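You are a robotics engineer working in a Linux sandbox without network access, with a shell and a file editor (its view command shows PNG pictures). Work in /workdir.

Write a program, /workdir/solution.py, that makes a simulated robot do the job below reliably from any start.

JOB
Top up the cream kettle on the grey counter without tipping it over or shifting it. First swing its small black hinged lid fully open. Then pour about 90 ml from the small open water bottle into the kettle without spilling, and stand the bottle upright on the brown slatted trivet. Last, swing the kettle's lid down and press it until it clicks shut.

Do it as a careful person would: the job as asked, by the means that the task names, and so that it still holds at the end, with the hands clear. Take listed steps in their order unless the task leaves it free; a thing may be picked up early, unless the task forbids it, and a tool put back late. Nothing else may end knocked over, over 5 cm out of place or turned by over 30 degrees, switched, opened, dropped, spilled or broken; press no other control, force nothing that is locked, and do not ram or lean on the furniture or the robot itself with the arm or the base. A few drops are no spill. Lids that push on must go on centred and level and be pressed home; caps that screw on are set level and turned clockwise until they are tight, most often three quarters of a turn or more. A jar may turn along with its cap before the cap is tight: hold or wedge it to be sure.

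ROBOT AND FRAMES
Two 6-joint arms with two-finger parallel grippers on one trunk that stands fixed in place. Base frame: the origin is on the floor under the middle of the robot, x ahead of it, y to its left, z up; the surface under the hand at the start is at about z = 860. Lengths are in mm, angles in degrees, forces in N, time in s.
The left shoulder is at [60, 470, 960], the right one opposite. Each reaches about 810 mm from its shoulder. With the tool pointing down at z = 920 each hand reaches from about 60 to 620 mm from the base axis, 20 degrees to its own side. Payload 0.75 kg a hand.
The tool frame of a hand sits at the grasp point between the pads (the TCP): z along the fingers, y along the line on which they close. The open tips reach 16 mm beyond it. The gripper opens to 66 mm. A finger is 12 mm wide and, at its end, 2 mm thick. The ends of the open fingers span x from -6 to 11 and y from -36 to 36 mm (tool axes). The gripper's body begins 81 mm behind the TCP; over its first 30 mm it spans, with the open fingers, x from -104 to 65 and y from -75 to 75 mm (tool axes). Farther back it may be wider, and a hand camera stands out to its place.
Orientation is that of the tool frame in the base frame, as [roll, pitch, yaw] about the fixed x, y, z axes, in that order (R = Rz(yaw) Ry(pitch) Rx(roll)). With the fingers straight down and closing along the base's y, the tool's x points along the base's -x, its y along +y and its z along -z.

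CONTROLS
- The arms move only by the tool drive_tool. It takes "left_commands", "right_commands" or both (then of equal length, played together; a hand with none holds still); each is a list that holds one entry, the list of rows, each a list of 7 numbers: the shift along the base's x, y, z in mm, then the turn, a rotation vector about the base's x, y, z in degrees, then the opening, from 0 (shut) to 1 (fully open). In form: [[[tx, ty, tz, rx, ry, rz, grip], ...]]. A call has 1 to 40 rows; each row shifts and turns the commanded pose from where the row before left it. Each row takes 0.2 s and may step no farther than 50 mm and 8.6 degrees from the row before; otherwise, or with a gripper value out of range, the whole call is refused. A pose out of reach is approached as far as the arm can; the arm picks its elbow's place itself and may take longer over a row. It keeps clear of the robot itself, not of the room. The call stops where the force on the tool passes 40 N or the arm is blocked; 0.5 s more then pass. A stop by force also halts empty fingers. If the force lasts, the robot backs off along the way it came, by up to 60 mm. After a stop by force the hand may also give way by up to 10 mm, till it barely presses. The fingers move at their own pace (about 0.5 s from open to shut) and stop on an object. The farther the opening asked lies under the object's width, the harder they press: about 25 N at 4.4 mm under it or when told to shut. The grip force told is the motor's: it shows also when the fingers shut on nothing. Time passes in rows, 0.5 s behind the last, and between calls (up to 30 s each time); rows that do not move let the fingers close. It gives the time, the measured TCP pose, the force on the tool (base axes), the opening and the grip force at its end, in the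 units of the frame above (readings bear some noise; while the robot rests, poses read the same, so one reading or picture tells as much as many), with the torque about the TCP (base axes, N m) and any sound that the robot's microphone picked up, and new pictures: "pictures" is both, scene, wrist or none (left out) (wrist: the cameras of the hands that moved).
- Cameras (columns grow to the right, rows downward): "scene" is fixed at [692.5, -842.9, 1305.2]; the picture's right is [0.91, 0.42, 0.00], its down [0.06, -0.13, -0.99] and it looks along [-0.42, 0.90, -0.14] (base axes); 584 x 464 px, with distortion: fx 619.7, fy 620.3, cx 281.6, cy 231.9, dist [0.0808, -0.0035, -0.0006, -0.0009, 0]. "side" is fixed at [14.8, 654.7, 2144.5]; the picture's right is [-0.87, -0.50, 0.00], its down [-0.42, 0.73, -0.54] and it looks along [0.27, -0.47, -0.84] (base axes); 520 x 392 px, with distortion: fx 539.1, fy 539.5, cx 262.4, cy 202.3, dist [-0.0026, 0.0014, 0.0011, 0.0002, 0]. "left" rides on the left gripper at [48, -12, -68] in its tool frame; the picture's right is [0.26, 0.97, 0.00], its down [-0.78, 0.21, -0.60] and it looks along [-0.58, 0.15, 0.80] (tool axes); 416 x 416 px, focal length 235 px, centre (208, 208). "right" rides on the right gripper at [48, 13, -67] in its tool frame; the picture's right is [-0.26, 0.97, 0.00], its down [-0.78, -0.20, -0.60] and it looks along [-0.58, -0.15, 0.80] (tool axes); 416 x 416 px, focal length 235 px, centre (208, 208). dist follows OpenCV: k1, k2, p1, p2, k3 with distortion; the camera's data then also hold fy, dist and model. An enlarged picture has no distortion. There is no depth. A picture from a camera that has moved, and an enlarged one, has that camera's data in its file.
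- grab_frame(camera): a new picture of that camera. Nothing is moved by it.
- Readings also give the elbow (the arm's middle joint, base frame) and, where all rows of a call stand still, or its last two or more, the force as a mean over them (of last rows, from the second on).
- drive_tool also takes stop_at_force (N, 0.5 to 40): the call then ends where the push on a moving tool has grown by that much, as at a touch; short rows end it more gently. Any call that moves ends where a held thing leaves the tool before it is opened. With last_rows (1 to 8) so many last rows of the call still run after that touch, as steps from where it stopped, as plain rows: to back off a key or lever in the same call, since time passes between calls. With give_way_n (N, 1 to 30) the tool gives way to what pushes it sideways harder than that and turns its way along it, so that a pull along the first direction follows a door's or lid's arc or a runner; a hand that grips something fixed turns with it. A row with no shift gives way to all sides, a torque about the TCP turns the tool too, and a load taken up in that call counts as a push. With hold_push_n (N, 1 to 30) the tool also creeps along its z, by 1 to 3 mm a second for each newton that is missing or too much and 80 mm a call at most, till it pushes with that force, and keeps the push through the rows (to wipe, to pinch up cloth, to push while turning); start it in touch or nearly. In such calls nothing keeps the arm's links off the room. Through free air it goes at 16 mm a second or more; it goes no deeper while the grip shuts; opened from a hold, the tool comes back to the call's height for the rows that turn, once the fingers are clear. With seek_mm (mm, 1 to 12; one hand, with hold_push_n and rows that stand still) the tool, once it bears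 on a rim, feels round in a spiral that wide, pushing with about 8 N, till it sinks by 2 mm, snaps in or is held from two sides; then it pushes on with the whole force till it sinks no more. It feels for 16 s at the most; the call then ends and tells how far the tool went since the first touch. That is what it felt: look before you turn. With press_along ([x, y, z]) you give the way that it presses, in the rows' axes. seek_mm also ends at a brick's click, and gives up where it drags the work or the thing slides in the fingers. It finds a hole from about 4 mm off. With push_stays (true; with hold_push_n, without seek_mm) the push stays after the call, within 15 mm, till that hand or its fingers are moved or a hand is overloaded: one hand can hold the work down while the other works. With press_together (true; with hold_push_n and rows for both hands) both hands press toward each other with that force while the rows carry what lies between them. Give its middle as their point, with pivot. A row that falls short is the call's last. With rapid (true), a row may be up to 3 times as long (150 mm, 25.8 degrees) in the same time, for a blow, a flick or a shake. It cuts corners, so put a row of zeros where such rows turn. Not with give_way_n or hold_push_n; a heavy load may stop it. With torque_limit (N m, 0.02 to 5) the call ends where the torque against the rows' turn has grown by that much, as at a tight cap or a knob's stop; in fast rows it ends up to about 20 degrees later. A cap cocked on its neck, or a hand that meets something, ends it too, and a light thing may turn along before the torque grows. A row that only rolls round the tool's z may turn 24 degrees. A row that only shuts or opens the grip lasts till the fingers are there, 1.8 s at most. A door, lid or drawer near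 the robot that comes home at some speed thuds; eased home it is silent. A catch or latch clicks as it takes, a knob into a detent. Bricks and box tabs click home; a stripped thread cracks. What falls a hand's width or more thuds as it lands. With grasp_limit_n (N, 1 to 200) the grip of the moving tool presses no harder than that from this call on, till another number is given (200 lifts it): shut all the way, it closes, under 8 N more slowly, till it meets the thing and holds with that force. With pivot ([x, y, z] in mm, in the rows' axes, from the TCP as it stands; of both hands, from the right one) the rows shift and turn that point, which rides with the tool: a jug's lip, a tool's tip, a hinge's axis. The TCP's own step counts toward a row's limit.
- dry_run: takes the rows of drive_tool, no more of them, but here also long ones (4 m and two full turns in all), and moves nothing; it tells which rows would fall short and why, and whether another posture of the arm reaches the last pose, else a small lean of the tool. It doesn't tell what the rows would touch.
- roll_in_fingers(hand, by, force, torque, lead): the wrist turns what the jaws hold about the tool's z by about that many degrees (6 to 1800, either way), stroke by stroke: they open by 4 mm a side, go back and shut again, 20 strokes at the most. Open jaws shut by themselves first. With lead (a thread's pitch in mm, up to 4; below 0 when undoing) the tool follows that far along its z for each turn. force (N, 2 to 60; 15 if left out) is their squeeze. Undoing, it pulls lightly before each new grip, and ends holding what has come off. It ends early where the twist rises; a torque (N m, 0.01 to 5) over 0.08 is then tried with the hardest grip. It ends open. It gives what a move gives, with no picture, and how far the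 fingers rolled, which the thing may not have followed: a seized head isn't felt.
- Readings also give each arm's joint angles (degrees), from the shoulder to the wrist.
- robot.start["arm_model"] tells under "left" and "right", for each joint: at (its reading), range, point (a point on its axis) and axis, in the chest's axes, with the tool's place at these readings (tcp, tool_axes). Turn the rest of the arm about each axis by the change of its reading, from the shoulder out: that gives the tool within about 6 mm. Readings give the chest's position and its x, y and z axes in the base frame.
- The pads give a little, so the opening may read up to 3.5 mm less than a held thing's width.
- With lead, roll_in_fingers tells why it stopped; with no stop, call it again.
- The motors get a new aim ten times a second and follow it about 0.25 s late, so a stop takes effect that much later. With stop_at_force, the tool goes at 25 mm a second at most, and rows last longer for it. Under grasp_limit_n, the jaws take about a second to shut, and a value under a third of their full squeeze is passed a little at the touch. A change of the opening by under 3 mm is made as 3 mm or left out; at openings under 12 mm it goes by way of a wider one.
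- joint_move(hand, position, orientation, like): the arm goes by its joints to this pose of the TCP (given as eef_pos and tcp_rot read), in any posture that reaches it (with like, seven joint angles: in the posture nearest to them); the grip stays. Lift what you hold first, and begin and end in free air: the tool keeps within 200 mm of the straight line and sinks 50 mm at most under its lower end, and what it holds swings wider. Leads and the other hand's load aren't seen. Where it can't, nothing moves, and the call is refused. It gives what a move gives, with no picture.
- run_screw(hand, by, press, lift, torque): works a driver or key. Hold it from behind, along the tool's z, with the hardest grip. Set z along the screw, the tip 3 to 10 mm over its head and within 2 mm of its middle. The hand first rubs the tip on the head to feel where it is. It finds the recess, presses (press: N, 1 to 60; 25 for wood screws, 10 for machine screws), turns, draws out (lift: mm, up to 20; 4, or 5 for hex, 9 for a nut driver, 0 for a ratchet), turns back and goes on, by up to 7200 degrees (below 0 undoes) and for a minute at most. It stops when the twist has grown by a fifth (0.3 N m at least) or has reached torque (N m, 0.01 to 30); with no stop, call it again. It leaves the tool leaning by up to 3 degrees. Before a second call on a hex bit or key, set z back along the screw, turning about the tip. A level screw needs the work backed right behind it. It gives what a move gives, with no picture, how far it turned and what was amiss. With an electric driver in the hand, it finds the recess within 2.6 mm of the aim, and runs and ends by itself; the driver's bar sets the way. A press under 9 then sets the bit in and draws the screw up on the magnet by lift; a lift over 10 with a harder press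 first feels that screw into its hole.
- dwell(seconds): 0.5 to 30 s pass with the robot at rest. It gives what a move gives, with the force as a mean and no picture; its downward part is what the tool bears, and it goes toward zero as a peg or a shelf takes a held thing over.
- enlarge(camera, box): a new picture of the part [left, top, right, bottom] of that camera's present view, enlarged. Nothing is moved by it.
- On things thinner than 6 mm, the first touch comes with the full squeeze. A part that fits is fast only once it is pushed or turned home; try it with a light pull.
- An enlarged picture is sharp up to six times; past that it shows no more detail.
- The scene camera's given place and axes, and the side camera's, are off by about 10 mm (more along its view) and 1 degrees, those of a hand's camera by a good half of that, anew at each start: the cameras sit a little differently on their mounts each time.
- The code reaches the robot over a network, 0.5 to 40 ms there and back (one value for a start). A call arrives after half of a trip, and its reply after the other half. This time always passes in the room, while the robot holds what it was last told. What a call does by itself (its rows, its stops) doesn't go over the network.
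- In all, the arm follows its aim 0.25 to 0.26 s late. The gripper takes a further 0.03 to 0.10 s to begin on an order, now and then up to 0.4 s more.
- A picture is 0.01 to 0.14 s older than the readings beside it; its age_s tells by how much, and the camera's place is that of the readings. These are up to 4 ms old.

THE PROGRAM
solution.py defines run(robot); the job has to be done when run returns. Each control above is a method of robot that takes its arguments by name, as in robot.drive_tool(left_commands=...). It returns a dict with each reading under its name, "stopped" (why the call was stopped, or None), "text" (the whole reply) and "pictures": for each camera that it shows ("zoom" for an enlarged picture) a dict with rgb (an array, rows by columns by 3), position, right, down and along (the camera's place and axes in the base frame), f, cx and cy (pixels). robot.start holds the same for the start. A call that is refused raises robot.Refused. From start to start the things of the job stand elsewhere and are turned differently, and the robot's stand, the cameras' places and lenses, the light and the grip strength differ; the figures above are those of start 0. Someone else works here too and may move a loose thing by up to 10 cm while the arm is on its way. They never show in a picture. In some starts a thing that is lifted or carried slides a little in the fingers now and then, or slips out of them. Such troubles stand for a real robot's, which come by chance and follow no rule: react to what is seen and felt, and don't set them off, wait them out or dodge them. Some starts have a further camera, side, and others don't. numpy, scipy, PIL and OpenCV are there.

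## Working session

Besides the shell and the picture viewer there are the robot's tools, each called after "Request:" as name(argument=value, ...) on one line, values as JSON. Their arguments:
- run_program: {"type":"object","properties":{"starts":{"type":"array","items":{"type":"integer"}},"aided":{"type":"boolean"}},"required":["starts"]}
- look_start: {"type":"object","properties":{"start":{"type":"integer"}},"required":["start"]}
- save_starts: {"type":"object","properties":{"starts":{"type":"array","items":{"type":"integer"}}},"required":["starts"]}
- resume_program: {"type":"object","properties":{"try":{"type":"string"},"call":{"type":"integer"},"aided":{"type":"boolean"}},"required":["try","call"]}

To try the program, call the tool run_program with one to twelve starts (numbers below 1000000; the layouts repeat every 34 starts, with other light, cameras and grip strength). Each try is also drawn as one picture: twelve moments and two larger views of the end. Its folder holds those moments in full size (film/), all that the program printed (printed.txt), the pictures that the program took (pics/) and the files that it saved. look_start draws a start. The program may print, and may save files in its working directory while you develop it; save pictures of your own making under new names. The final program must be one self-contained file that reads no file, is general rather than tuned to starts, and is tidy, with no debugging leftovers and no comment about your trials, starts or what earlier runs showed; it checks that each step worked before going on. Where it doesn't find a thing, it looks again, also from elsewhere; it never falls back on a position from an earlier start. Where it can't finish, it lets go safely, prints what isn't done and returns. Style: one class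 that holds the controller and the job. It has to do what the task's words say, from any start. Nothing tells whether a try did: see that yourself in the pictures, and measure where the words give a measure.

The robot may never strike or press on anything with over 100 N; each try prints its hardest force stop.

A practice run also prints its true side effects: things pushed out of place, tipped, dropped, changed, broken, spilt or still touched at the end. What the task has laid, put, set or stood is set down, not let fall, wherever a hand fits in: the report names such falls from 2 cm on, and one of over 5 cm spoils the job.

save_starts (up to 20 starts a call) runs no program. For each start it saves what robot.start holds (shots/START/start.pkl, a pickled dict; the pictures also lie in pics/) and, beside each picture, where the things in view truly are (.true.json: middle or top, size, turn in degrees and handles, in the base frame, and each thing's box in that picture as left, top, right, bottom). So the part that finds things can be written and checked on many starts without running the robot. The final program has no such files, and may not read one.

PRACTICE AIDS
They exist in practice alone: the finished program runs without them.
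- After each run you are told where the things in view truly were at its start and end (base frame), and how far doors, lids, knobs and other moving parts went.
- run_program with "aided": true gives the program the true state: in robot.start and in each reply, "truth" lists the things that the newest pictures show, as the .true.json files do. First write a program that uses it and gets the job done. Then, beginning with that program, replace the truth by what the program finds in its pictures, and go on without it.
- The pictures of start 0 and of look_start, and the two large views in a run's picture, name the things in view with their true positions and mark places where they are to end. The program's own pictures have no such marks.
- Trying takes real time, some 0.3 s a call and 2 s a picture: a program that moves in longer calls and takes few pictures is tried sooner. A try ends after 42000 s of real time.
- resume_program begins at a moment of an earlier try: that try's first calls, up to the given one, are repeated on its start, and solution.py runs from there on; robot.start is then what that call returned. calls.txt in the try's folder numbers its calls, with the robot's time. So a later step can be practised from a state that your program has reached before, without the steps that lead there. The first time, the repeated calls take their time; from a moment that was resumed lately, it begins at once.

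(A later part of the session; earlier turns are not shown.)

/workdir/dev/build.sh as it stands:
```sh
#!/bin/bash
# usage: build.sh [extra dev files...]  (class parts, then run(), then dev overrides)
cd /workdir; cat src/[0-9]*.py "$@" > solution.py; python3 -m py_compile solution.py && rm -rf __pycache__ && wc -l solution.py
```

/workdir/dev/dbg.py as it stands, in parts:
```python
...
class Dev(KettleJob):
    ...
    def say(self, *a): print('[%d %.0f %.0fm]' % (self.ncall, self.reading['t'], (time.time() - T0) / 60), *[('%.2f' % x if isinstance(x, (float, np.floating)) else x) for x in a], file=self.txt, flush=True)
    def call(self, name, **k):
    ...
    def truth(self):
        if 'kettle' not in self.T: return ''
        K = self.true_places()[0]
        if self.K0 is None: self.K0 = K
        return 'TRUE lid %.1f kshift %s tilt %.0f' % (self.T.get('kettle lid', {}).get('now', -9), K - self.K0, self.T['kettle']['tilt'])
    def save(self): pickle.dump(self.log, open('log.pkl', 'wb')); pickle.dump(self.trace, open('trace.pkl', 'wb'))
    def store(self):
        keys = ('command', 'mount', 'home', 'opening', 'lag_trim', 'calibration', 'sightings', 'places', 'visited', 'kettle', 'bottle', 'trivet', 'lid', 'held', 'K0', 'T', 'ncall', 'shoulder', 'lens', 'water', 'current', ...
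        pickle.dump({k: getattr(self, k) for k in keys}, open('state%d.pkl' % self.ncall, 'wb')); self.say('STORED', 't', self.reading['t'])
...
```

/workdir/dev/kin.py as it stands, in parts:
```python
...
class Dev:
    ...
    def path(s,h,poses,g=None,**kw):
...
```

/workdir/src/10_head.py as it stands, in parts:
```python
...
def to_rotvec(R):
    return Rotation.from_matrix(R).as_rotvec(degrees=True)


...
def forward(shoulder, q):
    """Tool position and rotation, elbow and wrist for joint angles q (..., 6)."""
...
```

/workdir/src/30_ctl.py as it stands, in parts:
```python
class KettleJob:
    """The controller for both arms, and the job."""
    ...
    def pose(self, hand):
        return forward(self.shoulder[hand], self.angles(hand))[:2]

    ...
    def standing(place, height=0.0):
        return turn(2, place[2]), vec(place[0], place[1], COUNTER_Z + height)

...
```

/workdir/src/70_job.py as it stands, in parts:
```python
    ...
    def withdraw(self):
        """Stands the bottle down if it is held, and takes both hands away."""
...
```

Request:
run_program(starts=[274,275,276,277,280,283,292,302,304,305])

```text
start 274: the program ran to its end; ended at 574 s after 416 calls; force stops 0; side effects: none; picture: runs/031_start274/film.png
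truly, at the start (base frame, mm): kettle lid middle [600.0, -307.0, 1059.0], turned to -0.0 degrees (shut 0.0, open 82.0); small water bottle middle [660.0, 134.0, 964.0], turned 28.0 degrees; kettle middle [594.0, -279.0, 958.0], turned 103.0 degrees; metal trivet middle [388.0, 228.0, 864.0], turned 143.0 degrees; paper cup middle [460.0, 500.0, 890.0], turned 0.0 degrees; bottle cap middle [600.0, 635.0, 1159.0], turned -10.0 degrees; plastic beaker middle [600.0, 635.0, 1145.0], turned 5.0 degrees; tall water bottle middle [600.0, 635.0, 1006.0], turned -10.0 degrees; washing machine power button middle [359.0, 522.0, 760.0], slid to -0.0 (shut 0.0, open 2.0); washing machine start button middle [359.0, 417.0, 760.0], slid to -0.0 (shut 0.0, open 2.0); bottle cap middle [635.0, 750.0, 1174.0], turned -40.0 degrees; washing machine program dial middle [351.0, 677.0, 776.0], turned to -0.0 degrees (shut 0.0, open 315.0)
truly, at the end (base frame, mm): kettle lid middle [599.0, -308.0, 1059.0], turned to -0.0 degrees (shut 0.0, open 82.0); small water bottle middle [382.0, 223.0, 972.0], turned -3.0 degrees; kettle middle [594.0, -281.0, 958.0], turned 102.0 degrees; metal trivet middle [388.0, 228.0, 864.0], turned 143.0 degrees; paper cup middle [460.0, 500.0, 890.0], turned 0.0 degrees; bottle cap middle [600.0, 635.0, 1159.0], turned -10.0 degrees; plastic beaker middle [600.0, 635.0, 1145.0], turned 5.0 degrees; tall water bottle middle [600.0, 635.0, 1006.0], turned -10.0 degrees; washing machine start button middle [359.0, 417.0, 760.0], slid to -0.0 (shut 0.0, open 2.0); washing machine power button middle [359.0, 522.0, 760.0], slid to -0.0 (shut 0.0, open 2.0); bottle cap middle [635.0, 750.0, 1174.0], turned -40.0 degrees; washing machine program dial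 middle [351.0, 677.0, 776.0], turned to -0.0 degrees (shut 0.0, open 315.0)
truly, parts that move: kettle lid turns from 0 (shut) to 82 (open) degrees: -0 at the start, -0 to 82 on the way, -0 at the end; washing machine power button slides from 0 (shut) to 2 (open) mm: -0 at the start, -0 to -0 on the way, -0 at the end; washing machine start button slides from 0 (shut) to 2 (open) mm: -0 at the start, -0 to -0 on the way, -0 at the end; washing machine program dial turns from 0 (shut) to 315 (open) degrees: -0 at the start, -0 to -0 on the way, -0 at the end; left hot plate heat dial turns from 210 (shut) to 0 (open) degrees: 210 at the start, 210 to 210 on the way, 210 at the end; kettle switch turns from 0 (shut) to 14 (open) degrees: -0 at the start, -0 to -0 on the way, 0 at the end; right hot plate heat dial turns from 210 (shut) to 0 (open) degrees: 210 at the start, 210 to 210 on the way, 210 at the end; counter top drawer slides from 0 (shut) to 384 (open) mm: 0 at the start, 0 to 0 on the way, 0 at the end
Done: about 87 ml poured, bottle on the trivet, lid shut.

start 275: the program ran to its end; ended at 467 s after 340 calls; force stops 0; side effects: none; picture: runs/031_start275/film.png
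truly, at the start (base frame, mm): kettle lid middle [620.0, -317.0, 1059.0], turned to -0.0 degrees (shut 0.0, open 82.0); small water bottle middle [530.0, -128.0, 964.0], turned 148.0 degrees; kettle middle [592.0, -316.0, 958.0], turned 178.0 degrees; metal trivet middle [418.0, 187.0, 864.0], turned 40.0 degrees; paper cup middle [460.0, 450.0, 890.0], turned 0.0 degrees; bottle cap middle [600.0, 585.0, 1159.0], turned -10.0 degrees; plastic beaker middle [600.0, 585.0, 1145.0], turned 5.0 degrees; tall water bottle middle [600.0, 585.0, 1006.0], turned -10.0 degrees; washing machine power button middle [359.0, 472.0, 760.0], slid to -0.0 (shut 0.0, open 2.0); bottle cap middle [635.0, 700.0, 1174.0], turned -40.0 degrees; washing machine start button middle [359.0, 367.0, 760.0], slid to -0.0 (shut 0.0, open 2.0); washing machine program dial middle [351.0, 627.0, 776.0], turned to -0.0 degrees (shut 0.0, open 315.0); grey-capped bottle middle [635.0, 700.0, 1014.0], turned -40.0 degrees
truly, at the end (base frame, mm): kettle lid middle [618.0, -317.0, 1059.0], turned to -0.0 degrees (shut 0.0, open 82.0); small water bottle middle [414.0, 184.0, 972.0], turned 180.0 degrees; kettle middle [590.0, -316.0, 958.0], turned 179.0 degrees; metal trivet middle [418.0, 187.0, 864.0], turned 40.0 degrees; paper cup middle [460.0, 450.0, 890.0], turned 0.0 degrees; bottle cap middle [600.0, 585.0, 1159.0], turned -10.0 degrees; plastic beaker middle [600.0, 585.0, 1145.0], turned 5.0 degrees; tall water bottle middle [600.0, 585.0, 1006.0], turned -10.0 degrees; bottle cap middle [635.0, 700.0, 1174.0], turned -40.0 degrees; washing machine program dial middle [351.0, 627.0, 776.0], turned to -0.0 degrees (shut 0.0, open 315.0); washing machine start button middle [359.0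, 367.0, 760.0], slid to -0.0 (shut 0.0, open 2.0); grey-capped bottle middle [635.0, 700.0, 1014.0], turned -40.0 degrees
truly, parts that move: kettle lid turns from 0 (shut) to 82 (open) degrees: -0 at the start, -0 to 82 on the way, -0 at the end; washing machine power button slides from 0 (shut) to 2 (open) mm: -0 at the start, -0 to -0 on the way, -0 at the end; washing machine start button slides from 0 (shut) to 2 (open) mm: -0 at the start, -0 to -0 on the way, -0 at the end; washing machine program dial turns from 0 (shut) to 315 (open) degrees: -0 at the start, -0 to -0 on the way, -0 at the end; kettle switch turns from 0 (shut) to 14 (open) degrees: -0 at the start, -0 to -0 on the way, 0 at the end; left hot plate heat dial turns from 210 (shut) to 0 (open) degrees: 210 at the start, 210 to 210 on the way, 210 at the end; right hot plate heat dial turns from 210 (shut) to 0 (open) degrees: 210 at the start, 210 to 210 on the way, 210 at the end; near wall cupboard door turns from 0 (shut) to 100 (open) degrees: 0 at the start, 0 to 0 on the way, 0 at the end
Done: about 89 ml poured, bottle on the trivet, lid shut.

start 276: the program ran to its end; ended at 433 s after 302 calls; force stops 0; side effects: none; picture: runs/031_start276/film.png
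truly, at the start (base frame, mm): kettle lid middle [540.0, -237.0, 1059.0], turned to -0.0 degrees (shut 0.0, open 82.0); small water bottle middle [602.0, 7.0, 964.0], turned 88.0 degrees; kettle middle [515.0, -224.0, 958.0], turned 154.0 degrees; metal trivet middle [444.0, 15.0, 864.0], turned 165.0 degrees; bottle cap middle [550.0, 585.0, 1159.0], turned -10.0 degrees; plastic beaker middle [550.0, 585.0, 1145.0], turned 5.0 degrees; paper cup middle [410.0, 450.0, 890.0], turned 0.0 degrees; tall water bottle middle [550.0, 585.0, 1006.0], turned -10.0 degrees; bottle cap middle [585.0, 700.0, 1174.0], turned -40.0 degrees; washing machine power button middle [309.0, 472.0, 760.0], slid to -0.0 (shut 0.0, open 2.0); grey-capped bottle middle [585.0, 700.0, 1014.0], turned -40.0 degrees; washing machine start button middle [309.0, 367.0, 760.0], slid to -0.0 (shut 0.0, open 2.0); washing machine program dial middle [301.0, 627.0, 776.0], turned to -0.0 degrees (shut 0.0, open 315.0); left hot plate heat dial middle [653.0, -535.0, 903.0], turned to 210.0 degrees (shut 210.0, open 0.0)
truly, at the end (base frame, mm): kettle lid middle [541.0, -240.0, 1059.0], turned to -0.0 degrees (shut 0.0, open 82.0); small water bottle middle [422.0, 32.0, 972.0], turned 123.0 degrees; kettle middle [516.0, -227.0, 958.0], turned 154.0 degrees; metal trivet middle [444.0, 15.0, 864.0], turned 165.0 degrees; bottle cap middle [550.0, 585.0, 1159.0], turned -10.0 degrees; plastic beaker middle [550.0, 585.0, 1145.0], turned 5.0 degrees; paper cup middle [410.0, 450.0, 890.0], turned 0.0 degrees; tall water bottle middle [550.0, 585.0, 1006.0], turned -10.0 degrees; bottle cap middle [585.0, 700.0, 1174.0], turned -40.0 degrees; grey-capped bottle middle [585.0, 700.0, 1014.0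], turned -40.0 degrees; washing machine program dial middle [301.0, 627.0, 776.0], turned to -0.0 degrees (shut 0.0, open 315.0); left hot plate heat dial middle [653.0, -535.0, 903.0], turned to 210.0 degrees (shut 210.0, open 0.0)
truly, parts that move: kettle lid turns from 0 (shut) to 82 (open) degrees: -0 at the start, -0 to 82 on the way, -0 at the end; washing machine power button slides from 0 (shut) to 2 (open) mm: -0 at the start, -0 to -0 on the way, -0 at the end; washing machine start button slides from 0 (shut) to 2 (open) mm: -0 at the start, -0 to -0 on the way, -0 at the end; washing machine program dial turns from 0 (shut) to 315 (open) degrees: -0 at the start, -0 to -0 on the way, -0 at the end; left hot plate heat dial turns from 210 (shut) to 0 (open) degrees: 210 at the start, 210 to 210 on the way, 210 at the end; kettle switch turns from 0 (shut) to 14 (open) degrees: -0 at the start, -0 to -0 on the way, 0 at the end; pale wall cupboard door turns from 0 (shut) to 100 (open) degrees: 0 at the start, 0 to 0 on the way, 0 at the end; right hot plate heat dial turns from 210 (shut) to 0 (open) degrees: 210 at the start, 210 to 210 on the way, 210 at the end
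Done: about 89 ml poured, bottle on the trivet, lid shut.

start 277: the program ran to its end; ended at 739 s after 512 calls; force stops 0; side effects: none; picture: runs/031_start277/film.png
truly, at the start (base frame, mm): kettle lid middle [532.0, -242.0, 1059.0], turned to -0.0 degrees (shut 0.0, open 82.0); small water bottle middle [475.0, 46.0, 964.0], turned 9.0 degrees; kettle middle [560.0, -240.0, 958.0], turned 6.0 degrees; metal trivet middle [334.0, 282.0, 864.0], turned 147.0 degrees; paper cup middle [410.0, 500.0, 890.0], turned 0.0 degrees; bottle cap middle [550.0, 635.0, 1159.0], turned -10.0 degrees; plastic beaker middle [550.0, 635.0, 1145.0], turned 5.0 degrees; tall water bottle middle [550.0, 635.0, 1006.0], turned -10.0 degrees; bottle cap middle [585.0, 750.0, 1174.0], turned -40.0 degrees; washing machine power button middle [309.0, 522.0, 760.0], slid to -0.0 (shut 0.0, open 2.0); washing machine start button middle [309.0, 417.0, 760.0], slid to -0.0 (shut 0.0, open 2.0); kettle switch middle [595.0, -333.0, 882.0], turned to -0.0 degrees (shut 0.0, open 14.0); coffee cup middle [576.0, -660.0, 888.0], turned -110.0 degrees; washing machine program dial middle [301.0, 677.0, 776.0], turned to -0.0 degrees (shut 0.0, open 315.0); grey-capped bottle middle [585.0, 750.0, 1014.0], turned -40.0 degrees; left hot plate heat dial middle [653.0, -485.0, 903.0], turned to 210.0 degrees (shut 210.0, open 0.0)
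truly, at the end (base frame, mm): kettle lid middle [533.0, -241.0, 1059.0], turned to -0.0 degrees (shut 0.0, open 82.0); small water bottle middle [335.0, 273.0, 972.0], turned -17.0 degrees; kettle middle [561.0, -239.0, 958.0], turned 7.0 degrees; metal trivet middle [334.0, 282.0, 864.0], turned 147.0 degrees; paper cup middle [410.0, 500.0, 890.0], turned 0.0 degrees; bottle cap middle [550.0, 635.0, 1159.0], turned -10.0 degrees; plastic beaker middle [550.0, 635.0, 1145.0], turned 5.0 degrees; tall water bottle middle [550.0, 635.0, 1006.0], turned -10.0 degrees; washing machine start button middle [309.0, 417.0, 760.0], slid to -0.0 (shut 0.0, open 2.0); bottle cap middle [585.0, 750.0, 1174.0], turned -40.0 degrees; washing machine power button middle [309.0, 522.0, 760.0], slid to -0.0 (shut 0.0, open 2.0); grey-capped bottle middle [585.0, 750.0, 1014.0], turned -40.0 degrees; washing machine program dial middle [301.0, 677.0, 776.0], turned to -0.0 degrees (shut 0.0, open 315.0); kettle switch middle [597.0, -331.0, 882.0], turned to 0.0 degrees (shut 0.0, open 14.0); coffee cup middle [576.0, -660.0, 888.0], turned -110.0 degrees; left hot plate heat dial middle [653.0, -485.0, 903.0], turned to 210.0 degrees (shut 210.0, open 0.0)
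truly, parts that move: kettle lid turns from 0 (shut) to 82 (open) degrees: -0 at the start, -0 to 82 on the way, -0 at the end; washing machine power button slides from 0 (shut) to 2 (open) mm: -0 at the start, -0 to -0 on the way, -0 at the end; washing machine start button slides from 0 (shut) to 2 (open) mm: -0 at the start, -0 to -0 on the way, -0 at the end; kettle switch turns from 0 (shut) to 14 (open) degrees: -0 at the start, -0 to -0 on the way, 0 at the end; washing machine program dial turns from 0 (shut) to 315 (open) degrees: -0 at the start, -0 to -0 on the way, -0 at the end; left hot plate heat dial turns from 210 (shut) to 0 (open) degrees: 210 at the start, 210 to 210 on the way, 210 at the end; near wall cupboard door turns from 0 (shut) to 100 (open) degrees: 0 at the start, 0 to 0 on the way, 0 at the end; right hot plate heat dial turns from 210 (shut) to 0 (open) degrees: 210 at the start, 210 to 210 on the way, 210 at the end
Done: about 89 ml poured, bottle on the trivet, lid shut.

start 280: the program ran to its end; ended at 389 s after 286 calls; force stops 0; side effects: none; picture: runs/031_start280/film.png
truly, at the start (base frame, mm): kettle lid middle [479.0, -9.0, 1059.0], turned to -0.0 degrees (shut 0.0, open 82.0); small water bottle middle [502.0, 226.0, 964.0], turned -179.0 degrees; kettle middle [488.0, 18.0, 958.0], turned 73.0 degrees; metal trivet middle [350.0, 419.0, 864.0], turned 146.0 degrees; paper cup middle [410.0, 700.0, 890.0], turned 0.0 degrees; coffee pot middle [539.0, -622.0, 918.0], turned -110.0 degrees; coffee cup middle [576.0, -460.0, 888.0], turned -110.0 degrees; wide glazed door handle middle [445.0, -818.0, 994.0], turned to -0.0 degrees (shut 0.0, open 35.0); bottle cap middle [600.0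, 430.0, 867.0], turned 0.0 degrees; washing machine start button middle [309.0, 617.0, 760.0], slid to -0.0 (shut 0.0, open 2.0); right hot plate heat dial middle [653.0, -515.0, 903.0], turned to 210.0 degrees (shut 210.0, open 0.0); plastic beaker middle [550.0, 835.0, 1145.0], turned 5.0 degrees
truly, at the end (base frame, mm): kettle lid middle [479.0, -9.0, 1059.0], turned to -0.0 degrees (shut 0.0, open 82.0); small water bottle middle [346.0, 419.0, 972.0], turned -115.0 degrees; kettle middle [488.0, 18.0, 958.0], turned 73.0 degrees; metal trivet middle [350.0, 419.0, 864.0], turned 146.0 degrees; paper cup middle [410.0, 700.0, 890.0], turned 0.0 degrees; coffee pot middle [539.0, -622.0, 918.0], turned -110.0 degrees; coffee cup middle [576.0, -460.0, 888.0], turned -110.0 degrees; wide glazed door handle middle [445.0, -818.0, 994.0], turned to -0.0 degrees (shut 0.0, open 35.0); bottle cap middle [600.0, 430.0, 867.0], turned 0.0 degrees; right hot plate heat dial middle [653.0, -515.0, 903.0], turned to 210.0 degrees (shut 210.0, open 0.0)
truly, parts that move: kettle lid turns from 0 (shut) to 82 (open) degrees: -0 at the start, -0 to 82 on the way, -0 at the end; wide glazed door handle turns from 0 (shut) to 35 (open) degrees: -0 at the start, -0 to -0 on the way, -0 at the end; washing machine start button slides from 0 (shut) to 2 (open) mm: -0 at the start, -0 to -0 on the way, -0 at the end; right hot plate heat dial turns from 210 (shut) to 0 (open) degrees: 210 at the start, 210 to 210 on the way, 210 at the end; left hot plate heat dial turns from 210 (shut) to 0 (open) degrees: 210 at the start, 210 to 210 on the way, 210 at the end; kettle switch turns from 0 (shut) to 14 (open) degrees: -0 at the start, -0 to -0 on the way, 0 at the end;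 near wall cupboard door turns from 0 (shut) to 100 (open) degrees: 0 at the start, 0 to 0 on the way, 0 at the end; counter top drawer slides from 0 (shut) to 384 (open) mm: 0 at the start, 0 to 0 on the way, 0 at the end
Done: about 91 ml poured, bottle on the trivet, lid shut.

start 283: the program ran to its end; ended at 629 s after 431 calls; force stops 0; side effects: none; picture: runs/031_start283/film.png
truly, at the start (base frame, mm): kettle lid middle [485.0, -219.0, 1059.0], turned to -0.0 degrees (shut 0.0, open 82.0); small water bottle middle [464.0, 23.0, 964.0], turned 106.0 degrees; kettle middle [512.0, -212.0, 958.0], turned 17.0 degrees; metal trivet middle [336.0, 199.0, 864.0], turned 115.0 degrees; paper cup middle [410.0, 600.0, 890.0], turned 0.0 degrees; bottle cap middle [550.0, 735.0, 1159.0], turned -10.0 degrees; plastic beaker middle [550.0, 735.0, 1145.0], turned 5.0 degrees; coffee cup middle [576.0, -560.0, 888.0], turned -110.0 degrees; washing machine start button middle [309.0, 517.0, 760.0], slid to -0.0 (shut 0.0, open 2.0); tall water bottle middle [550.0, 735.0, 1006.0], turned -10.0 degrees; kettle switch middle [563.0, -298.0, 882.0], turned to -0.0 degrees (shut 0.0, open 14.0); coffee pot middle [539.0, -722.0, 918.0], turned -110.0 degrees; washing machine power button middle [309.0, 622.0, 760.0], slid to -0.0 (shut 0.0, open 2.0); bottle cap middle [600.0, 330.0, 867.0], turned 0.0 degrees; left hot plate heat dial middle [653.0, -385.0, 903.0], turned to 210.0 degrees (shut 210.0, open 0.0)
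truly, at the end (base frame, mm): kettle lid middle [487.0, -218.0, 1059.0], turned to -0.0 degrees (shut 0.0, open 82.0); small water bottle middle [338.0, 191.0, 972.0], turned 89.0 degrees; kettle middle [514.0, -210.0, 958.0], turned 18.0 degrees; metal trivet middle [336.0, 199.0, 864.0], turned 115.0 degrees; paper cup middle [410.0, 600.0, 890.0], turned 0.0 degrees; bottle cap middle [550.0, 735.0, 1159.0], turned -10.0 degrees; plastic beaker middle [550.0, 735.0, 1145.0], turned 5.0 degrees; coffee cup middle [576.0, -560.0, 888.0], turned -110.0 degrees; tall water bottle middle [550.0, 735.0, 1006.0], turned -10.0 degrees; coffee pot middle [539.0, -722.0, 918.0], turned -110.0 degrees; kettle switch middle [566.0, -295.0, 882.0], turned to 0.0 degrees (shut 0.0, open 14.0); washing machine power button middle [309.0, 622.0, 760.0], slid to -0.0 (shut 0.0, open 2.0); bottle cap middle [600.0, 330.0, 867.0], turned 0.0 degrees; left hot plate heat dial middle [653.0, -385.0, 903.0], turned to 210.0 degrees (shut 210.0, open 0.0)
truly, parts that move: kettle lid turns from 0 (shut) to 82 (open) degrees: -0 at the start, -0 to 82 on the way, -0 at the end; washing machine start button slides from 0 (shut) to 2 (open) mm: -0 at the start, -0 to -0 on the way, -0 at the end; kettle switch turns from 0 (shut) to 14 (open) degrees: -0 at the start, -0 to -0 on the way, 0 at the end; washing machine power button slides from 0 (shut) to 2 (open) mm: -0 at the start, -0 to -0 on the way, -0 at the end; left hot plate heat dial turns from 210 (shut) to 0 (open) degrees: 210 at the start, 210 to 210 on the way, 210 at the end; right hot plate heat dial turns from 210 (shut) to 0 (open) degrees: 210 at the start, 210 to 210 on the way, 210 at the end; near wall cupboard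 door turns from 0 (shut) to 100 (open) degrees: 0 at the start, 0 to 0 on the way, 0 at the end; pale wall cupboard door turns from 0 (shut) to 100 (open) degrees: 0 at the start, 0 to 0 on the way, 0 at the end
Done: about 93 ml poured, bottle on the trivet, lid shut.

start 292: the program ran to its end; ended at 494 s after 350 calls; force stops 0; side effects: none; picture: runs/031_start292/film.png
truly, at the start (base frame, mm): kettle lid middle [602.0, -180.0, 1059.0], turned to -0.0 degrees (shut 0.0, open 82.0); small water bottle middle [625.0, 3.0, 964.0], turned 108.0 degrees; kettle middle [629.0, -172.0, 958.0], turned 18.0 degrees; metal trivet middle [544.0, 217.0, 864.0], turned 34.0 degrees; paper cup middle [510.0, 500.0, 890.0], turned 0.0 degrees; bottle cap middle [650.0, 635.0, 1159.0], turned -10.0 degrees; plastic beaker middle [650.0, 635.0, 1145.0], turned 5.0 degrees; washing machine power button middle [409.0, 522.0, 760.0], slid to -0.0 (shut 0.0, open 2.0); washing machine start button middle [409.0, 417.0, 760.0], slid to -0.0 (shut 0.0, open 2.0); tall water bottle middle [650.0, 635.0, 1006.0], turned -10.0 degrees; washing machine program dial middle [401.0, 677.0, 776.0], turned to -0.0 degrees (shut 0.0, open 315.0)
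truly, at the end (base frame, mm): kettle lid middle [600.0, -181.0, 1059.0], turned to -0.0 degrees (shut 0.0, open 82.0); small water bottle middle [531.0, 208.0, 972.0], turned 130.0 degrees; kettle middle [627.0, -173.0, 958.0], turned 17.0 degrees; metal trivet middle [544.0, 217.0, 864.0], turned 34.0 degrees; paper cup middle [510.0, 500.0, 890.0], turned 0.0 degrees; bottle cap middle [650.0, 635.0, 1159.0], turned -10.0 degrees; plastic beaker middle [650.0, 635.0, 1145.0], turned 5.0 degrees; tall water bottle middle [650.0, 635.0, 1006.0], turned -10.0 degrees
truly, parts that move: kettle lid turns from 0 (shut) to 82 (open) degrees: -0 at the start, -0 to 82 on the way, -0 at the end; washing machine power button slides from 0 (shut) to 2 (open) mm: -0 at the start, -0 to -0 on the way, -0 at the end; washing machine start button slides from 0 (shut) to 2 (open) mm: -0 at the start, -0 to -0 on the way, -0 at the end; washing machine program dial turns from 0 (shut) to 315 (open) degrees: -0 at the start, -0 to -0 on the way, -0 at the end; left hot plate heat dial turns from 210 (shut) to 0 (open) degrees: 210 at the start, 210 to 210 on the way, 210 at the end; kettle switch turns from 0 (shut) to 14 (open) degrees: -0 at the start, -0 to -0 on the way, 0 at the end; near wall cupboard door turns from 0 (shut) to 100 (open) degrees: 0 at the start, 0 to 0 on the way, 0 at the end; right hot plate heat dial turns from 210 (shut) to 0 (open) degrees: 210 at the start, 210 to 210 on the way, 210 at the end
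Done: about 96 ml poured, bottle on the trivet, lid shut.

start 302: the program ran to its end; ended at 442 s after 318 calls; force stops 0; side effects: none; picture: runs/031_start302/film.png
truly, at the start (base frame, mm): kettle lid middle [542.0, -264.0, 1059.0], turned to -0.0 degrees (shut 0.0, open 82.0); small water bottle middle [524.0, 69.0, 964.0], turned 79.0 degrees; kettle middle [570.0, -266.0, 958.0], turned -4.0 degrees; metal trivet middle [467.0, 252.0, 864.0], turned -37.0 degrees; paper cup middle [460.0, 550.0, 890.0], turned 0.0 degrees; bottle cap middle [600.0, 685.0, 1159.0], turned -10.0 degrees; plastic beaker middle [600.0, 685.0, 1145.0], turned 5.0 degrees; washing machine start button middle [359.0, 467.0, 760.0], slid to -0.0 (shut 0.0, open 2.0); tall water bottle middle [600.0, 685.0, 1006.0], turned -10.0 degrees; kettle switch middle [588.0, -364.0, 882.0], turned to -0.0 degrees (shut 0.0, open 14.0); washing machine power button middle [359.0, 572.0, 760.0], slid to -0.0 (shut 0.0, open 2.0); coffee cup middle [626.0, -610.0, 888.0], turned -110.0 degrees
truly, at the end (base frame, mm): kettle lid middle [542.0, -264.0, 1059.0], turned to -0.0 degrees (shut 0.0, open 82.0); small water bottle middle [470.0, 239.0, 972.0], turned 78.0 degrees; kettle middle [570.0, -266.0, 958.0], turned -3.0 degrees; metal trivet middle [467.0, 252.0, 864.0], turned -37.0 degrees; paper cup middle [460.0, 550.0, 890.0], turned 0.0 degrees; bottle cap middle [600.0, 685.0, 1159.0], turned -10.0 degrees; plastic beaker middle [600.0, 685.0, 1145.0], turned 5.0 degrees; kettle switch middle [588.0, -364.0, 882.0], turned to 0.0 degrees (shut 0.0, open 14.0); tall water bottle middle [600.0, 685.0, 1006.0], turned -10.0 degrees; coffee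 cup middle [626.0, -610.0, 888.0], turned -110.0 degrees
truly, parts that move: kettle lid turns from 0 (shut) to 82 (open) degrees: -0 at the start, -0 to 82 on the way, -0 at the end; washing machine start button slides from 0 (shut) to 2 (open) mm: -0 at the start, -0 to -0 on the way, -0 at the end; kettle switch turns from 0 (shut) to 14 (open) degrees: -0 at the start, -0 to -0 on the way, 0 at the end; washing machine power button slides from 0 (shut) to 2 (open) mm: -0 at the start, -0 to -0 on the way, -0 at the end; left hot plate heat dial turns from 210 (shut) to 0 (open) degrees: 210 at the start, 210 to 210 on the way, 210 at the end; right hot plate heat dial turns from 210 (shut) to 0 (open) degrees: 210 at the start, 210 to 210 on the way, 210 at the end; washing machine program dial turns from 0 (shut) to 315 (open) degrees: -0 at the start, -0 to -0 on the way, -0 at the end; wide glazed door handle turns from 0 (shut) to 35 (open) degrees: -0 at the start, -0 to -0 on the way, -0 at the end
Done: about 92 ml poured, bottle on the trivet, lid shut.

start 304: the program ran to its end; ended at 399 s after 288 calls; force stops 0; side effects: none; picture: runs/031_start304/film.png
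truly, at the start (base frame, mm): kettle lid middle [412.0, -35.0, 1059.0], turned to -0.0 degrees (shut 0.0, open 82.0); small water bottle middle [472.0, 334.0, 964.0], turned -69.0 degrees; kettle middle [434.0, -17.0, 958.0], turned 41.0 degrees; metal trivet middle [285.0, 334.0, 864.0], turned 6.0 degrees; coffee pot middle [489.0, -572.0, 918.0], turned -110.0 degrees; wide glazed door handle middle [395.0, -768.0, 994.0], turned to -0.0 degrees (shut 0.0, open 35.0); coffee cup middle [526.0, -410.0, 888.0], turned -110.0 degrees; bottle cap middle [550.0, 480.0, 867.0], turned 0.0 degrees; paper cup middle [360.0, 750.0, 890.0], turned 0.0 degrees; right hot plate heat dial middle [603.0, -465.0, 903.0], turned to 210.0 degrees (shut 210.0, open 0.0)
truly, at the end (base frame, mm): kettle lid middle [410.0, -36.0, 1059.0], turned to -0.0 degrees (shut 0.0, open 82.0); small water bottle middle [280.0, 334.0, 972.0], turned -61.0 degrees; kettle middle [432.0, -19.0, 958.0], turned 40.0 degrees; metal trivet middle [285.0, 334.0, 864.0], turned 6.0 degrees; coffee pot middle [489.0, -572.0, 918.0], turned -110.0 degrees; wide glazed door handle middle [395.0, -768.0, 994.0], turned to -0.0 degrees (shut 0.0, open 35.0); coffee cup middle [526.0, -410.0, 888.0], turned -110.0 degrees; bottle cap middle [550.0, 480.0, 867.0], turned 0.0 degrees; paper cup middle [360.0, 750.0, 890.0], turned 0.0 degrees; right hot plate heat dial middle [603.0, -465.0, 903.0], turned to 210.0 degrees (shut 210.0, open 0.0)
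truly, parts that move: kettle lid turns from 0 (shut) to 82 (open) degrees: -0 at the start, -0 to 82 on the way, -0 at the end; wide glazed door handle turns from 0 (shut) to 35 (open) degrees: -0 at the start, -0 to -0 on the way, -0 at the end; right hot plate heat dial turns from 210 (shut) to 0 (open) degrees: 210 at the start, 210 to 210 on the way, 210 at the end; left hot plate heat dial turns from 210 (shut) to 0 (open) degrees: 210 at the start, 210 to 210 on the way, 210 at the end; kettle switch turns from 0 (shut) to 14 (open) degrees: -0 at the start, -0 to -0 on the way, 0 at the end; near wall cupboard door turns from 0 (shut) to 100 (open) degrees: 0 at the start, 0 to 0 on the way, 0 at the end; counter top drawer slides from 0 (shut) to 384 (open) mm: 0 at the start, 0 to 0 on the way, 0 at the end; washing machine program dial turns from 0 (shut) to 315 (open) degrees: -0 at the start, -0 to -0 on the way, -0 at the end
Done: about 95 ml poured, bottle on the trivet, lid shut.

start 305: the program ran to its end; ended at 394 s after 288 calls; force stops 0; side effects: none; picture: runs/031_start305/film.png
truly, at the start (base frame, mm): kettle lid middle [526.0, -44.0, 1059.0], turned to -0.0 degrees (shut 0.0, open 82.0); small water bottle middle [609.0, 326.0, 964.0], turned -70.0 degrees; kettle middle [535.0, -17.0, 958.0], turned 71.0 degrees; metal trivet middle [354.0, 349.0, 864.0], turned -24.0 degrees; paper cup middle [410.0, 700.0, 890.0], turned 0.0 degrees; coffee pot middle [539.0, -622.0, 918.0], turned -110.0 degrees; coffee cup middle [576.0, -460.0, 888.0], turned -110.0 degrees; wide glazed door handle middle [445.0, -818.0, 994.0], turned to -0.0 degrees (shut 0.0, open 35.0); bottle cap middle [600.0, 430.0, 867.0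], turned 0.0 degrees; right hot plate heat dial middle [653.0, -515.0, 903.0], turned to 210.0 degrees (shut 210.0, open 0.0); bottle cap middle [550.0, 835.0, 1159.0], turned -10.0 degrees; plastic beaker middle [550.0, 835.0, 1145.0], turned 5.0 degrees
truly, at the end (base frame, mm): kettle lid middle [525.0, -44.0, 1059.0], turned to -0.0 degrees (shut 0.0, open 82.0); small water bottle middle [345.0, 355.0, 972.0], turned -37.0 degrees; kettle middle [535.0, -18.0, 958.0], turned 71.0 degrees; metal trivet middle [354.0, 349.0, 864.0], turned -24.0 degrees; paper cup middle [410.0, 700.0, 890.0], turned 0.0 degrees; coffee pot middle [539.0, -622.0, 918.0], turned -110.0 degrees; coffee cup middle [576.0, -460.0, 888.0], turned -110.0 degrees; wide glazed door handle middle [445.0, -818.0, 994.0], turned to -0.0 degrees (shut 0.0, open 35.0); bottle cap middle [600.0, 430.0, 867.0], turned 0.0 degrees; bottle cap middle [550.0, 835.0, 1159.0], turned -10.0 degrees; plastic beaker middle [550.0, 835.0, 1145.0], turned 5.0 degrees; right hot plate heat dial middle [653.0, -515.0, 903.0], turned to 210.0 degrees (shut 210.0, open 0.0)
truly, parts that move: kettle lid turns from 0 (shut) to 82 (open) degrees: -0 at the start, -0 to 82 on the way, -0 at the end; wide glazed door handle turns from 0 (shut) to 35 (open) degrees: -0 at the start, -0 to -0 on the way, -0 at the end; right hot plate heat dial turns from 210 (shut) to 0 (open) degrees: 210 at the start, 210 to 210 on the way, 210 at the end; left hot plate heat dial turns from 210 (shut) to 0 (open) degrees: 210 at the start, 210 to 210 on the way, 210 at the end; kettle switch turns from 0 (shut) to 14 (open) degrees: -0 at the start, -0 to -0 on the way, 0 at the end; near wall cupboard door turns from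 0 (shut) to 100 (open) degrees: 0 at the start, 0 to 0 on the way, 0 at the end; counter top drawer slides from 0 (shut) to 384 (open) mm: 0 at the start, 0 to 0 on the way, 0 at the end
Done: about 95 ml poured, bottle on the trivet, lid shut.
```

```bash
cd /workdir; cp solution.py /workdir/dev/solution_031.py; python3 - <<'E'
from PIL import Image
ims=[Image.open(f'runs/031_start{s}/film.png').convert('RGB') for s in (277,283,276)]
w,h=ims[0].size
out=Image.new('RGB',(1280,3*450))
for i,im in enumerate(ims):
    out.paste(im.crop((0,0,w,600)).resize((900,422)),(0,450*i)); out.paste(im.crop((60,600,580,1000)).resize((380,292)),(900,450*i+60))
out.save('/tmp/three.png')
E
for s in 274 275 276 277 280 283 292 302 304 305; do echo $s dwell-runs $(awk '{print $4}' runs/031_start$s/calls.txt | uniq | grep -c dwell) enlarge $(grep -c enlarge runs/031_start$s/calls.txt); done; ls runs/031_start277 runs/031_start277/pics | head -20
```

```text
274 dwell-runs 3 enlarge 23
275 dwell-runs 2 enlarge 15
276 dwell-runs 2 enlarge 14
277 dwell-runs 3 enlarge 38
280 dwell-runs 2 enlarge 13
283 dwell-runs 2 enlarge 23
292 dwell-runs 2 enlarge 15
302 dwell-runs 2 enlarge 14
304 dwell-runs 2 enlarge 15
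305 dwell-runs 2 enlarge 13
runs/031_start277:
calls.txt
film
film.png
pics
printed.txt
solution.py

runs/031_start277/pics:
000_left.json
000_left.png
000_right.json
000_right.png
000_scene.json
000_scene.png
000_side.json
000_side.png
002_right.json
002_right.png
005_right.json
```

View /tmp/three.png

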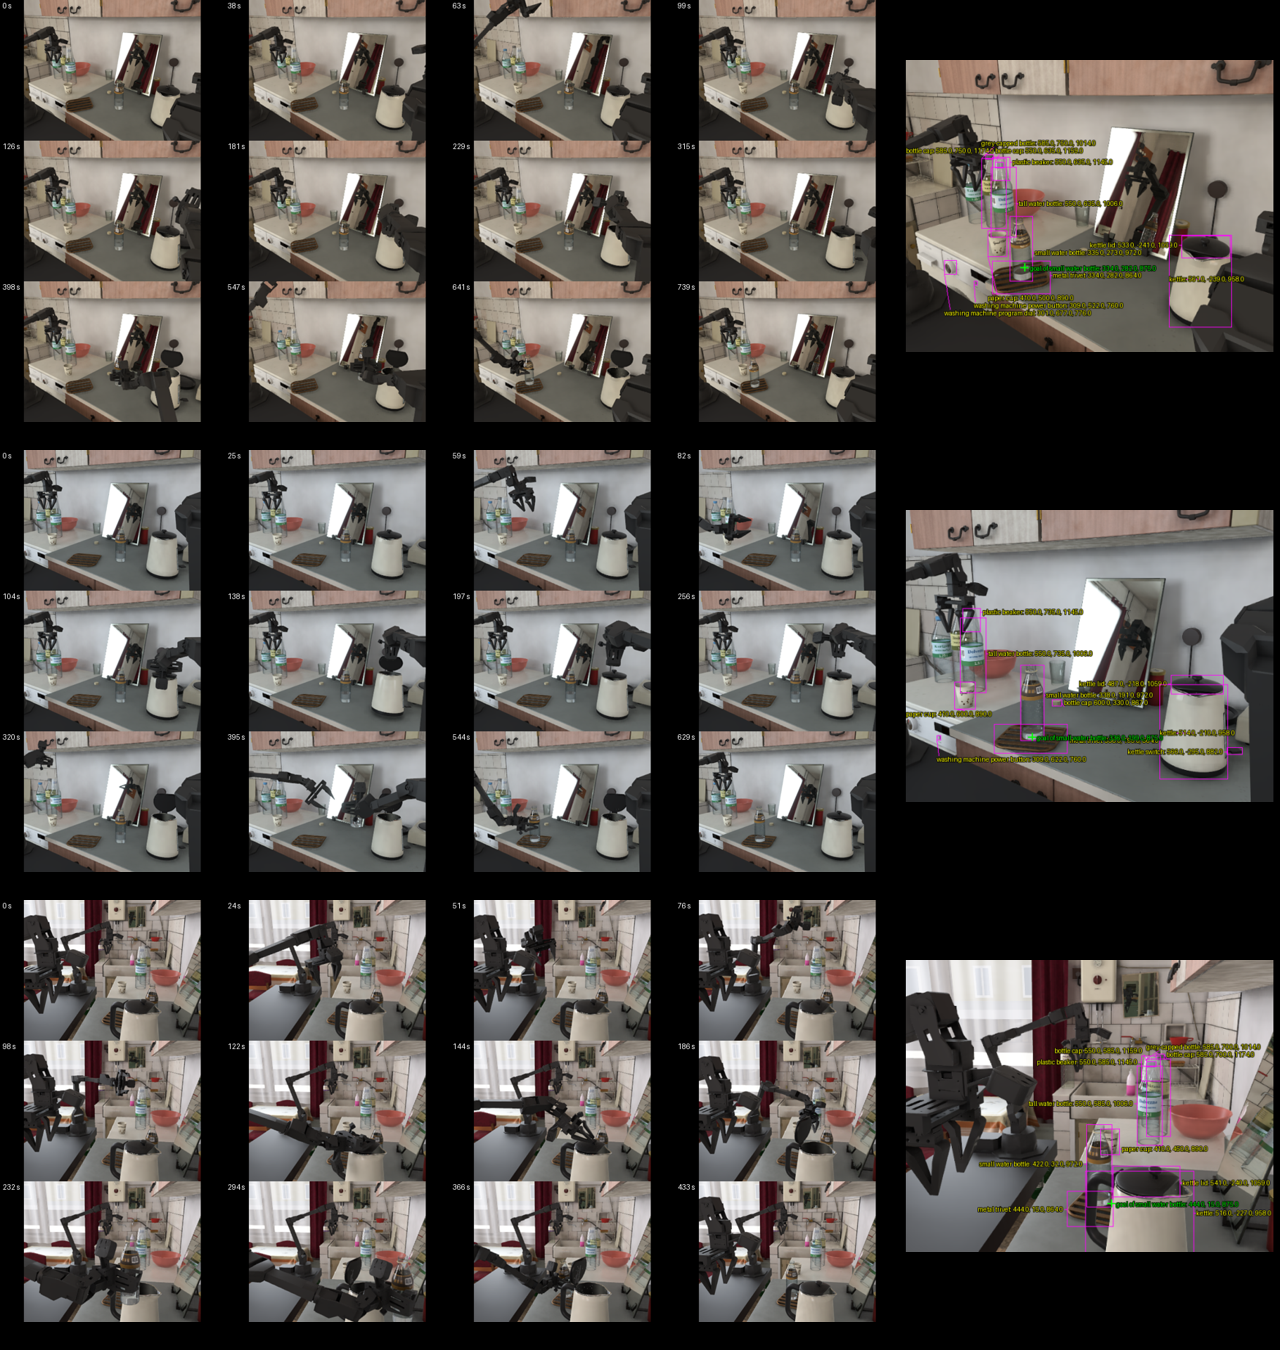

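```bash
cd /workdir; cat dev/x9.py; cat > dev/x12.py <<'E'
class Lid(Dev):
    def top_up(self): self.water = [90, 0]
    def close_lid(self): pass
    def hook_lid(self, hand, tips, axes, hold, branch):
        self.hooking = (hand, hold); self.store()
        try: return super().hook_lid(hand, tips, axes, hold, branch)
        finally: self.hooking = None
    def work_along(self, hand, path, speed):
        n = len(self.trace)
        super().work_along(hand, path, speed)
        self.call('grab_frame', camera='scene'); self.call('grab_frame', camera=hand)
        R, t = self.standing(self.kettle); p, A = self.pose(hand); pe, Ae = forward(self.shoulder[hand], path[-1])[:2]
        self.say('WORKED', 'end err (kettle frame)', (p - pe) @ R, 'rot', to_rotvec(A @ Ae.T) @ R, self.truth())
def _w(self):
    self.say('WITHDRAW', traceback.format_exc()[-900:]); KettleJob.withdraw(self)
Dev.withdraw = _w
def run(robot):
    d = Lid(robot)
    try: d.run()
    except Exception: d.say(traceback.format_exc()[-900:]); print('CRASH')
    finally: d.save()
E
dev/build.sh dev/dbg.py dev/x12.py
```

```text
def run(robot):
    d = Dev(robot)
    try:
        d.survey(); d.store(); d.open_lid(); d.store(); d.close_lid()
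    except Exception: d.say(traceback.format_exc()[-900:]); print('CRASH')
    finally: d.save()
2130 solution.py
```

Request:
run_program(starts=[277,283], aided=true)

```text
start 277: the program ran to its end; ended at 150 s after 107 calls; force stops 0; side effects: none; picture: runs/032_start277/film.png
truly, at the start (base frame, mm): kettle lid middle [532.0, -242.0, 1059.0], turned to -0.0 degrees (shut 0.0, open 82.0); small water bottle middle [475.0, 46.0, 964.0], turned 9.0 degrees; kettle middle [560.0, -240.0, 958.0], turned 6.0 degrees; metal trivet middle [334.0, 282.0, 864.0], turned 147.0 degrees; paper cup middle [410.0, 500.0, 890.0], turned 0.0 degrees; bottle cap middle [550.0, 635.0, 1159.0], turned -10.0 degrees; plastic beaker middle [550.0, 635.0, 1145.0], turned 5.0 degrees; tall water bottle middle [550.0, 635.0, 1006.0], turned -10.0 degrees; bottle cap middle [585.0, 750.0, 1174.0], turned -40.0 degrees; washing machine power button middle [309.0, 522.0, 760.0], slid to -0.0 (shut 0.0, open 2.0); washing machine start button middle [309.0, 417.0, 760.0], slid to -0.0 (shut 0.0, open 2.0); kettle switch middle [595.0, -333.0, 882.0], turned to -0.0 degrees (shut 0.0, open 14.0); coffee cup middle [576.0, -660.0, 888.0], turned -110.0 degrees; washing machine program dial middle [301.0, 677.0, 776.0], turned to -0.0 degrees (shut 0.0, open 315.0); grey-capped bottle middle [585.0, 750.0, 1014.0], turned -40.0 degrees; left hot plate heat dial middle [653.0, -485.0, 903.0], turned to 210.0 degrees (shut 210.0, open 0.0)
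truly, at the end (base frame, mm): kettle lid middle [581.0, -237.0, 1116.0], turned to 81.7 degrees (shut 0.0, open 82.0); small water bottle middle [475.0, 46.0, 964.0], turned 9.0 degrees; kettle middle [560.0, -240.0, 958.0], turned 6.0 degrees; metal trivet middle [334.0, 282.0, 864.0], turned 147.0 degrees; paper cup middle [410.0, 500.0, 890.0], turned 0.0 degrees; bottle cap middle [550.0, 635.0, 1159.0], turned -10.0 degrees; plastic beaker middle [550.0, 635.0, 1145.0], turned 5.0 degrees; tall water bottle middle [550.0, 635.0, 1006.0], turned -10.0 degrees; washing machine power button middle [309.0, 522.0, 760.0], slid to -0.0 (shut 0.0, open 2.0); bottle cap middle [585.0, 750.0, 1174.0], turned -40.0 degrees; kettle switch middle [594.0, -333.0, 882.0], turned to 0.0 degrees (shut 0.0, open 14.0); washing machine program dial middle [301.0, 677.0, 776.0], turned to -0.0 degrees (shut 0.0, open 315.0); grey-capped bottle middle [585.0, 750.0, 1014.0], turned -40.0 degrees; coffee cup middle [576.0, -660.0, 888.0], turned -110.0 degrees; left hot plate heat dial middle [653.0, -485.0, 903.0], turned to 210.0 degrees (shut 210.0, open 0.0)
truly, parts that move: kettle lid turns from 0 (shut) to 82 (open) degrees: -0 at the start, -0 to 82 on the way, 81.7 at the end; washing machine power button slides from 0 (shut) to 2 (open) mm: -0 at the start, -0 to -0 on the way, -0 at the end; washing machine start button slides from 0 (shut) to 2 (open) mm: -0 at the start, -0 to -0 on the way, -0 at the end; kettle switch turns from 0 (shut) to 14 (open) degrees: -0 at the start, -0 to -0 on the way, 0 at the end; washing machine program dial turns from 0 (shut) to 315 (open) degrees: -0 at the start, -0 to -0 on the way, -0 at the end; left hot plate heat dial turns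 from 210 (shut) to 0 (open) degrees: 210 at the start, 210 to 210 on the way, 210 at the end; near wall cupboard door turns from 0 (shut) to 100 (open) degrees: 0 at the start, 0 to 0 on the way, 0 at the end; wide glazed door handle turns from 0 (shut) to 35 (open) degrees: -0 at the start, -0 to -0 on the way, -0 at the end
Done: about 90 ml poured, bottle on the trivet, lid shut.

start 283: the program ran to its end; ended at 150 s after 108 calls; force stops 0; side effects: none; picture: runs/032_start283/film.png
truly, at the start (base frame, mm): kettle lid middle [485.0, -219.0, 1059.0], turned to -0.0 degrees (shut 0.0, open 82.0); small water bottle middle [464.0, 23.0, 964.0], turned 106.0 degrees; kettle middle [512.0, -212.0, 958.0], turned 17.0 degrees; metal trivet middle [336.0, 199.0, 864.0], turned 115.0 degrees; paper cup middle [410.0, 600.0, 890.0], turned 0.0 degrees; bottle cap middle [550.0, 735.0, 1159.0], turned -10.0 degrees; plastic beaker middle [550.0, 735.0, 1145.0], turned 5.0 degrees; coffee cup middle [576.0, -560.0, 888.0], turned -110.0 degrees; washing machine start button middle [309.0, 517.0, 760.0], slid to -0.0 (shut 0.0, open 2.0); tall water bottle middle [550.0, 735.0, 1006.0], turned -10.0 degrees; kettle switch middle [563.0, -298.0, 882.0], turned to -0.0 degrees (shut 0.0, open 14.0); coffee pot middle [539.0, -722.0, 918.0], turned -110.0 degrees; washing machine power button middle [309.0, 622.0, 760.0], slid to -0.0 (shut 0.0, open 2.0); bottle cap middle [600.0, 330.0, 867.0], turned 0.0 degrees; left hot plate heat dial middle [653.0, -385.0, 903.0], turned to 210.0 degrees (shut 210.0, open 0.0)
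truly, at the end (base frame, mm): kettle lid middle [531.0, -205.0, 1116.0], turned to 81.7 degrees (shut 0.0, open 82.0); small water bottle middle [464.0, 23.0, 964.0], turned 106.0 degrees; kettle middle [511.0, -212.0, 958.0], turned 17.0 degrees; metal trivet middle [336.0, 199.0, 864.0], turned 115.0 degrees; paper cup middle [410.0, 600.0, 890.0], turned 0.0 degrees; bottle cap middle [550.0, 735.0, 1159.0], turned -10.0 degrees; plastic beaker middle [550.0, 735.0, 1145.0], turned 5.0 degrees; coffee cup middle [576.0, -560.0, 888.0], turned -110.0 degrees; tall water bottle middle [550.0, 735.0, 1006.0], turned -10.0 degrees; kettle switch middle [561.0, -298.0, 882.0], turned to 0.0 degrees (shut 0.0, open 14.0); coffee pot middle [539.0, -722.0, 918.0], turned -110.0 degrees; washing machine power button middle [309.0, 622.0, 760.0], slid to -0.0 (shut 0.0, open 2.0); bottle cap middle [600.0, 330.0, 867.0], turned 0.0 degrees; left hot plate heat dial middle [653.0, -385.0, 903.0], turned to 210.0 degrees (shut 210.0, open 0.0)
truly, parts that move: kettle lid turns from 0 (shut) to 82 (open) degrees: -0 at the start, -0 to 82 on the way, 81.7 at the end; washing machine start button slides from 0 (shut) to 2 (open) mm: -0 at the start, -0 to -0 on the way, -0 at the end; kettle switch turns from 0 (shut) to 14 (open) degrees: -0 at the start, -0 to -0 on the way, 0 at the end; washing machine power button slides from 0 (shut) to 2 (open) mm: -0 at the start, -0 to -0 on the way, -0 at the end; left hot plate heat dial turns from 210 (shut) to 0 (open) degrees: 210 at the start, 210 to 210 on the way, 210 at the end; right hot plate heat dial turns from 210 (shut) to 0 (open) degrees: 210 at the start, 210 to 210 on the way, 210 at the end
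Done: about 90 ml poured, bottle on the trivet, lid shut.
```

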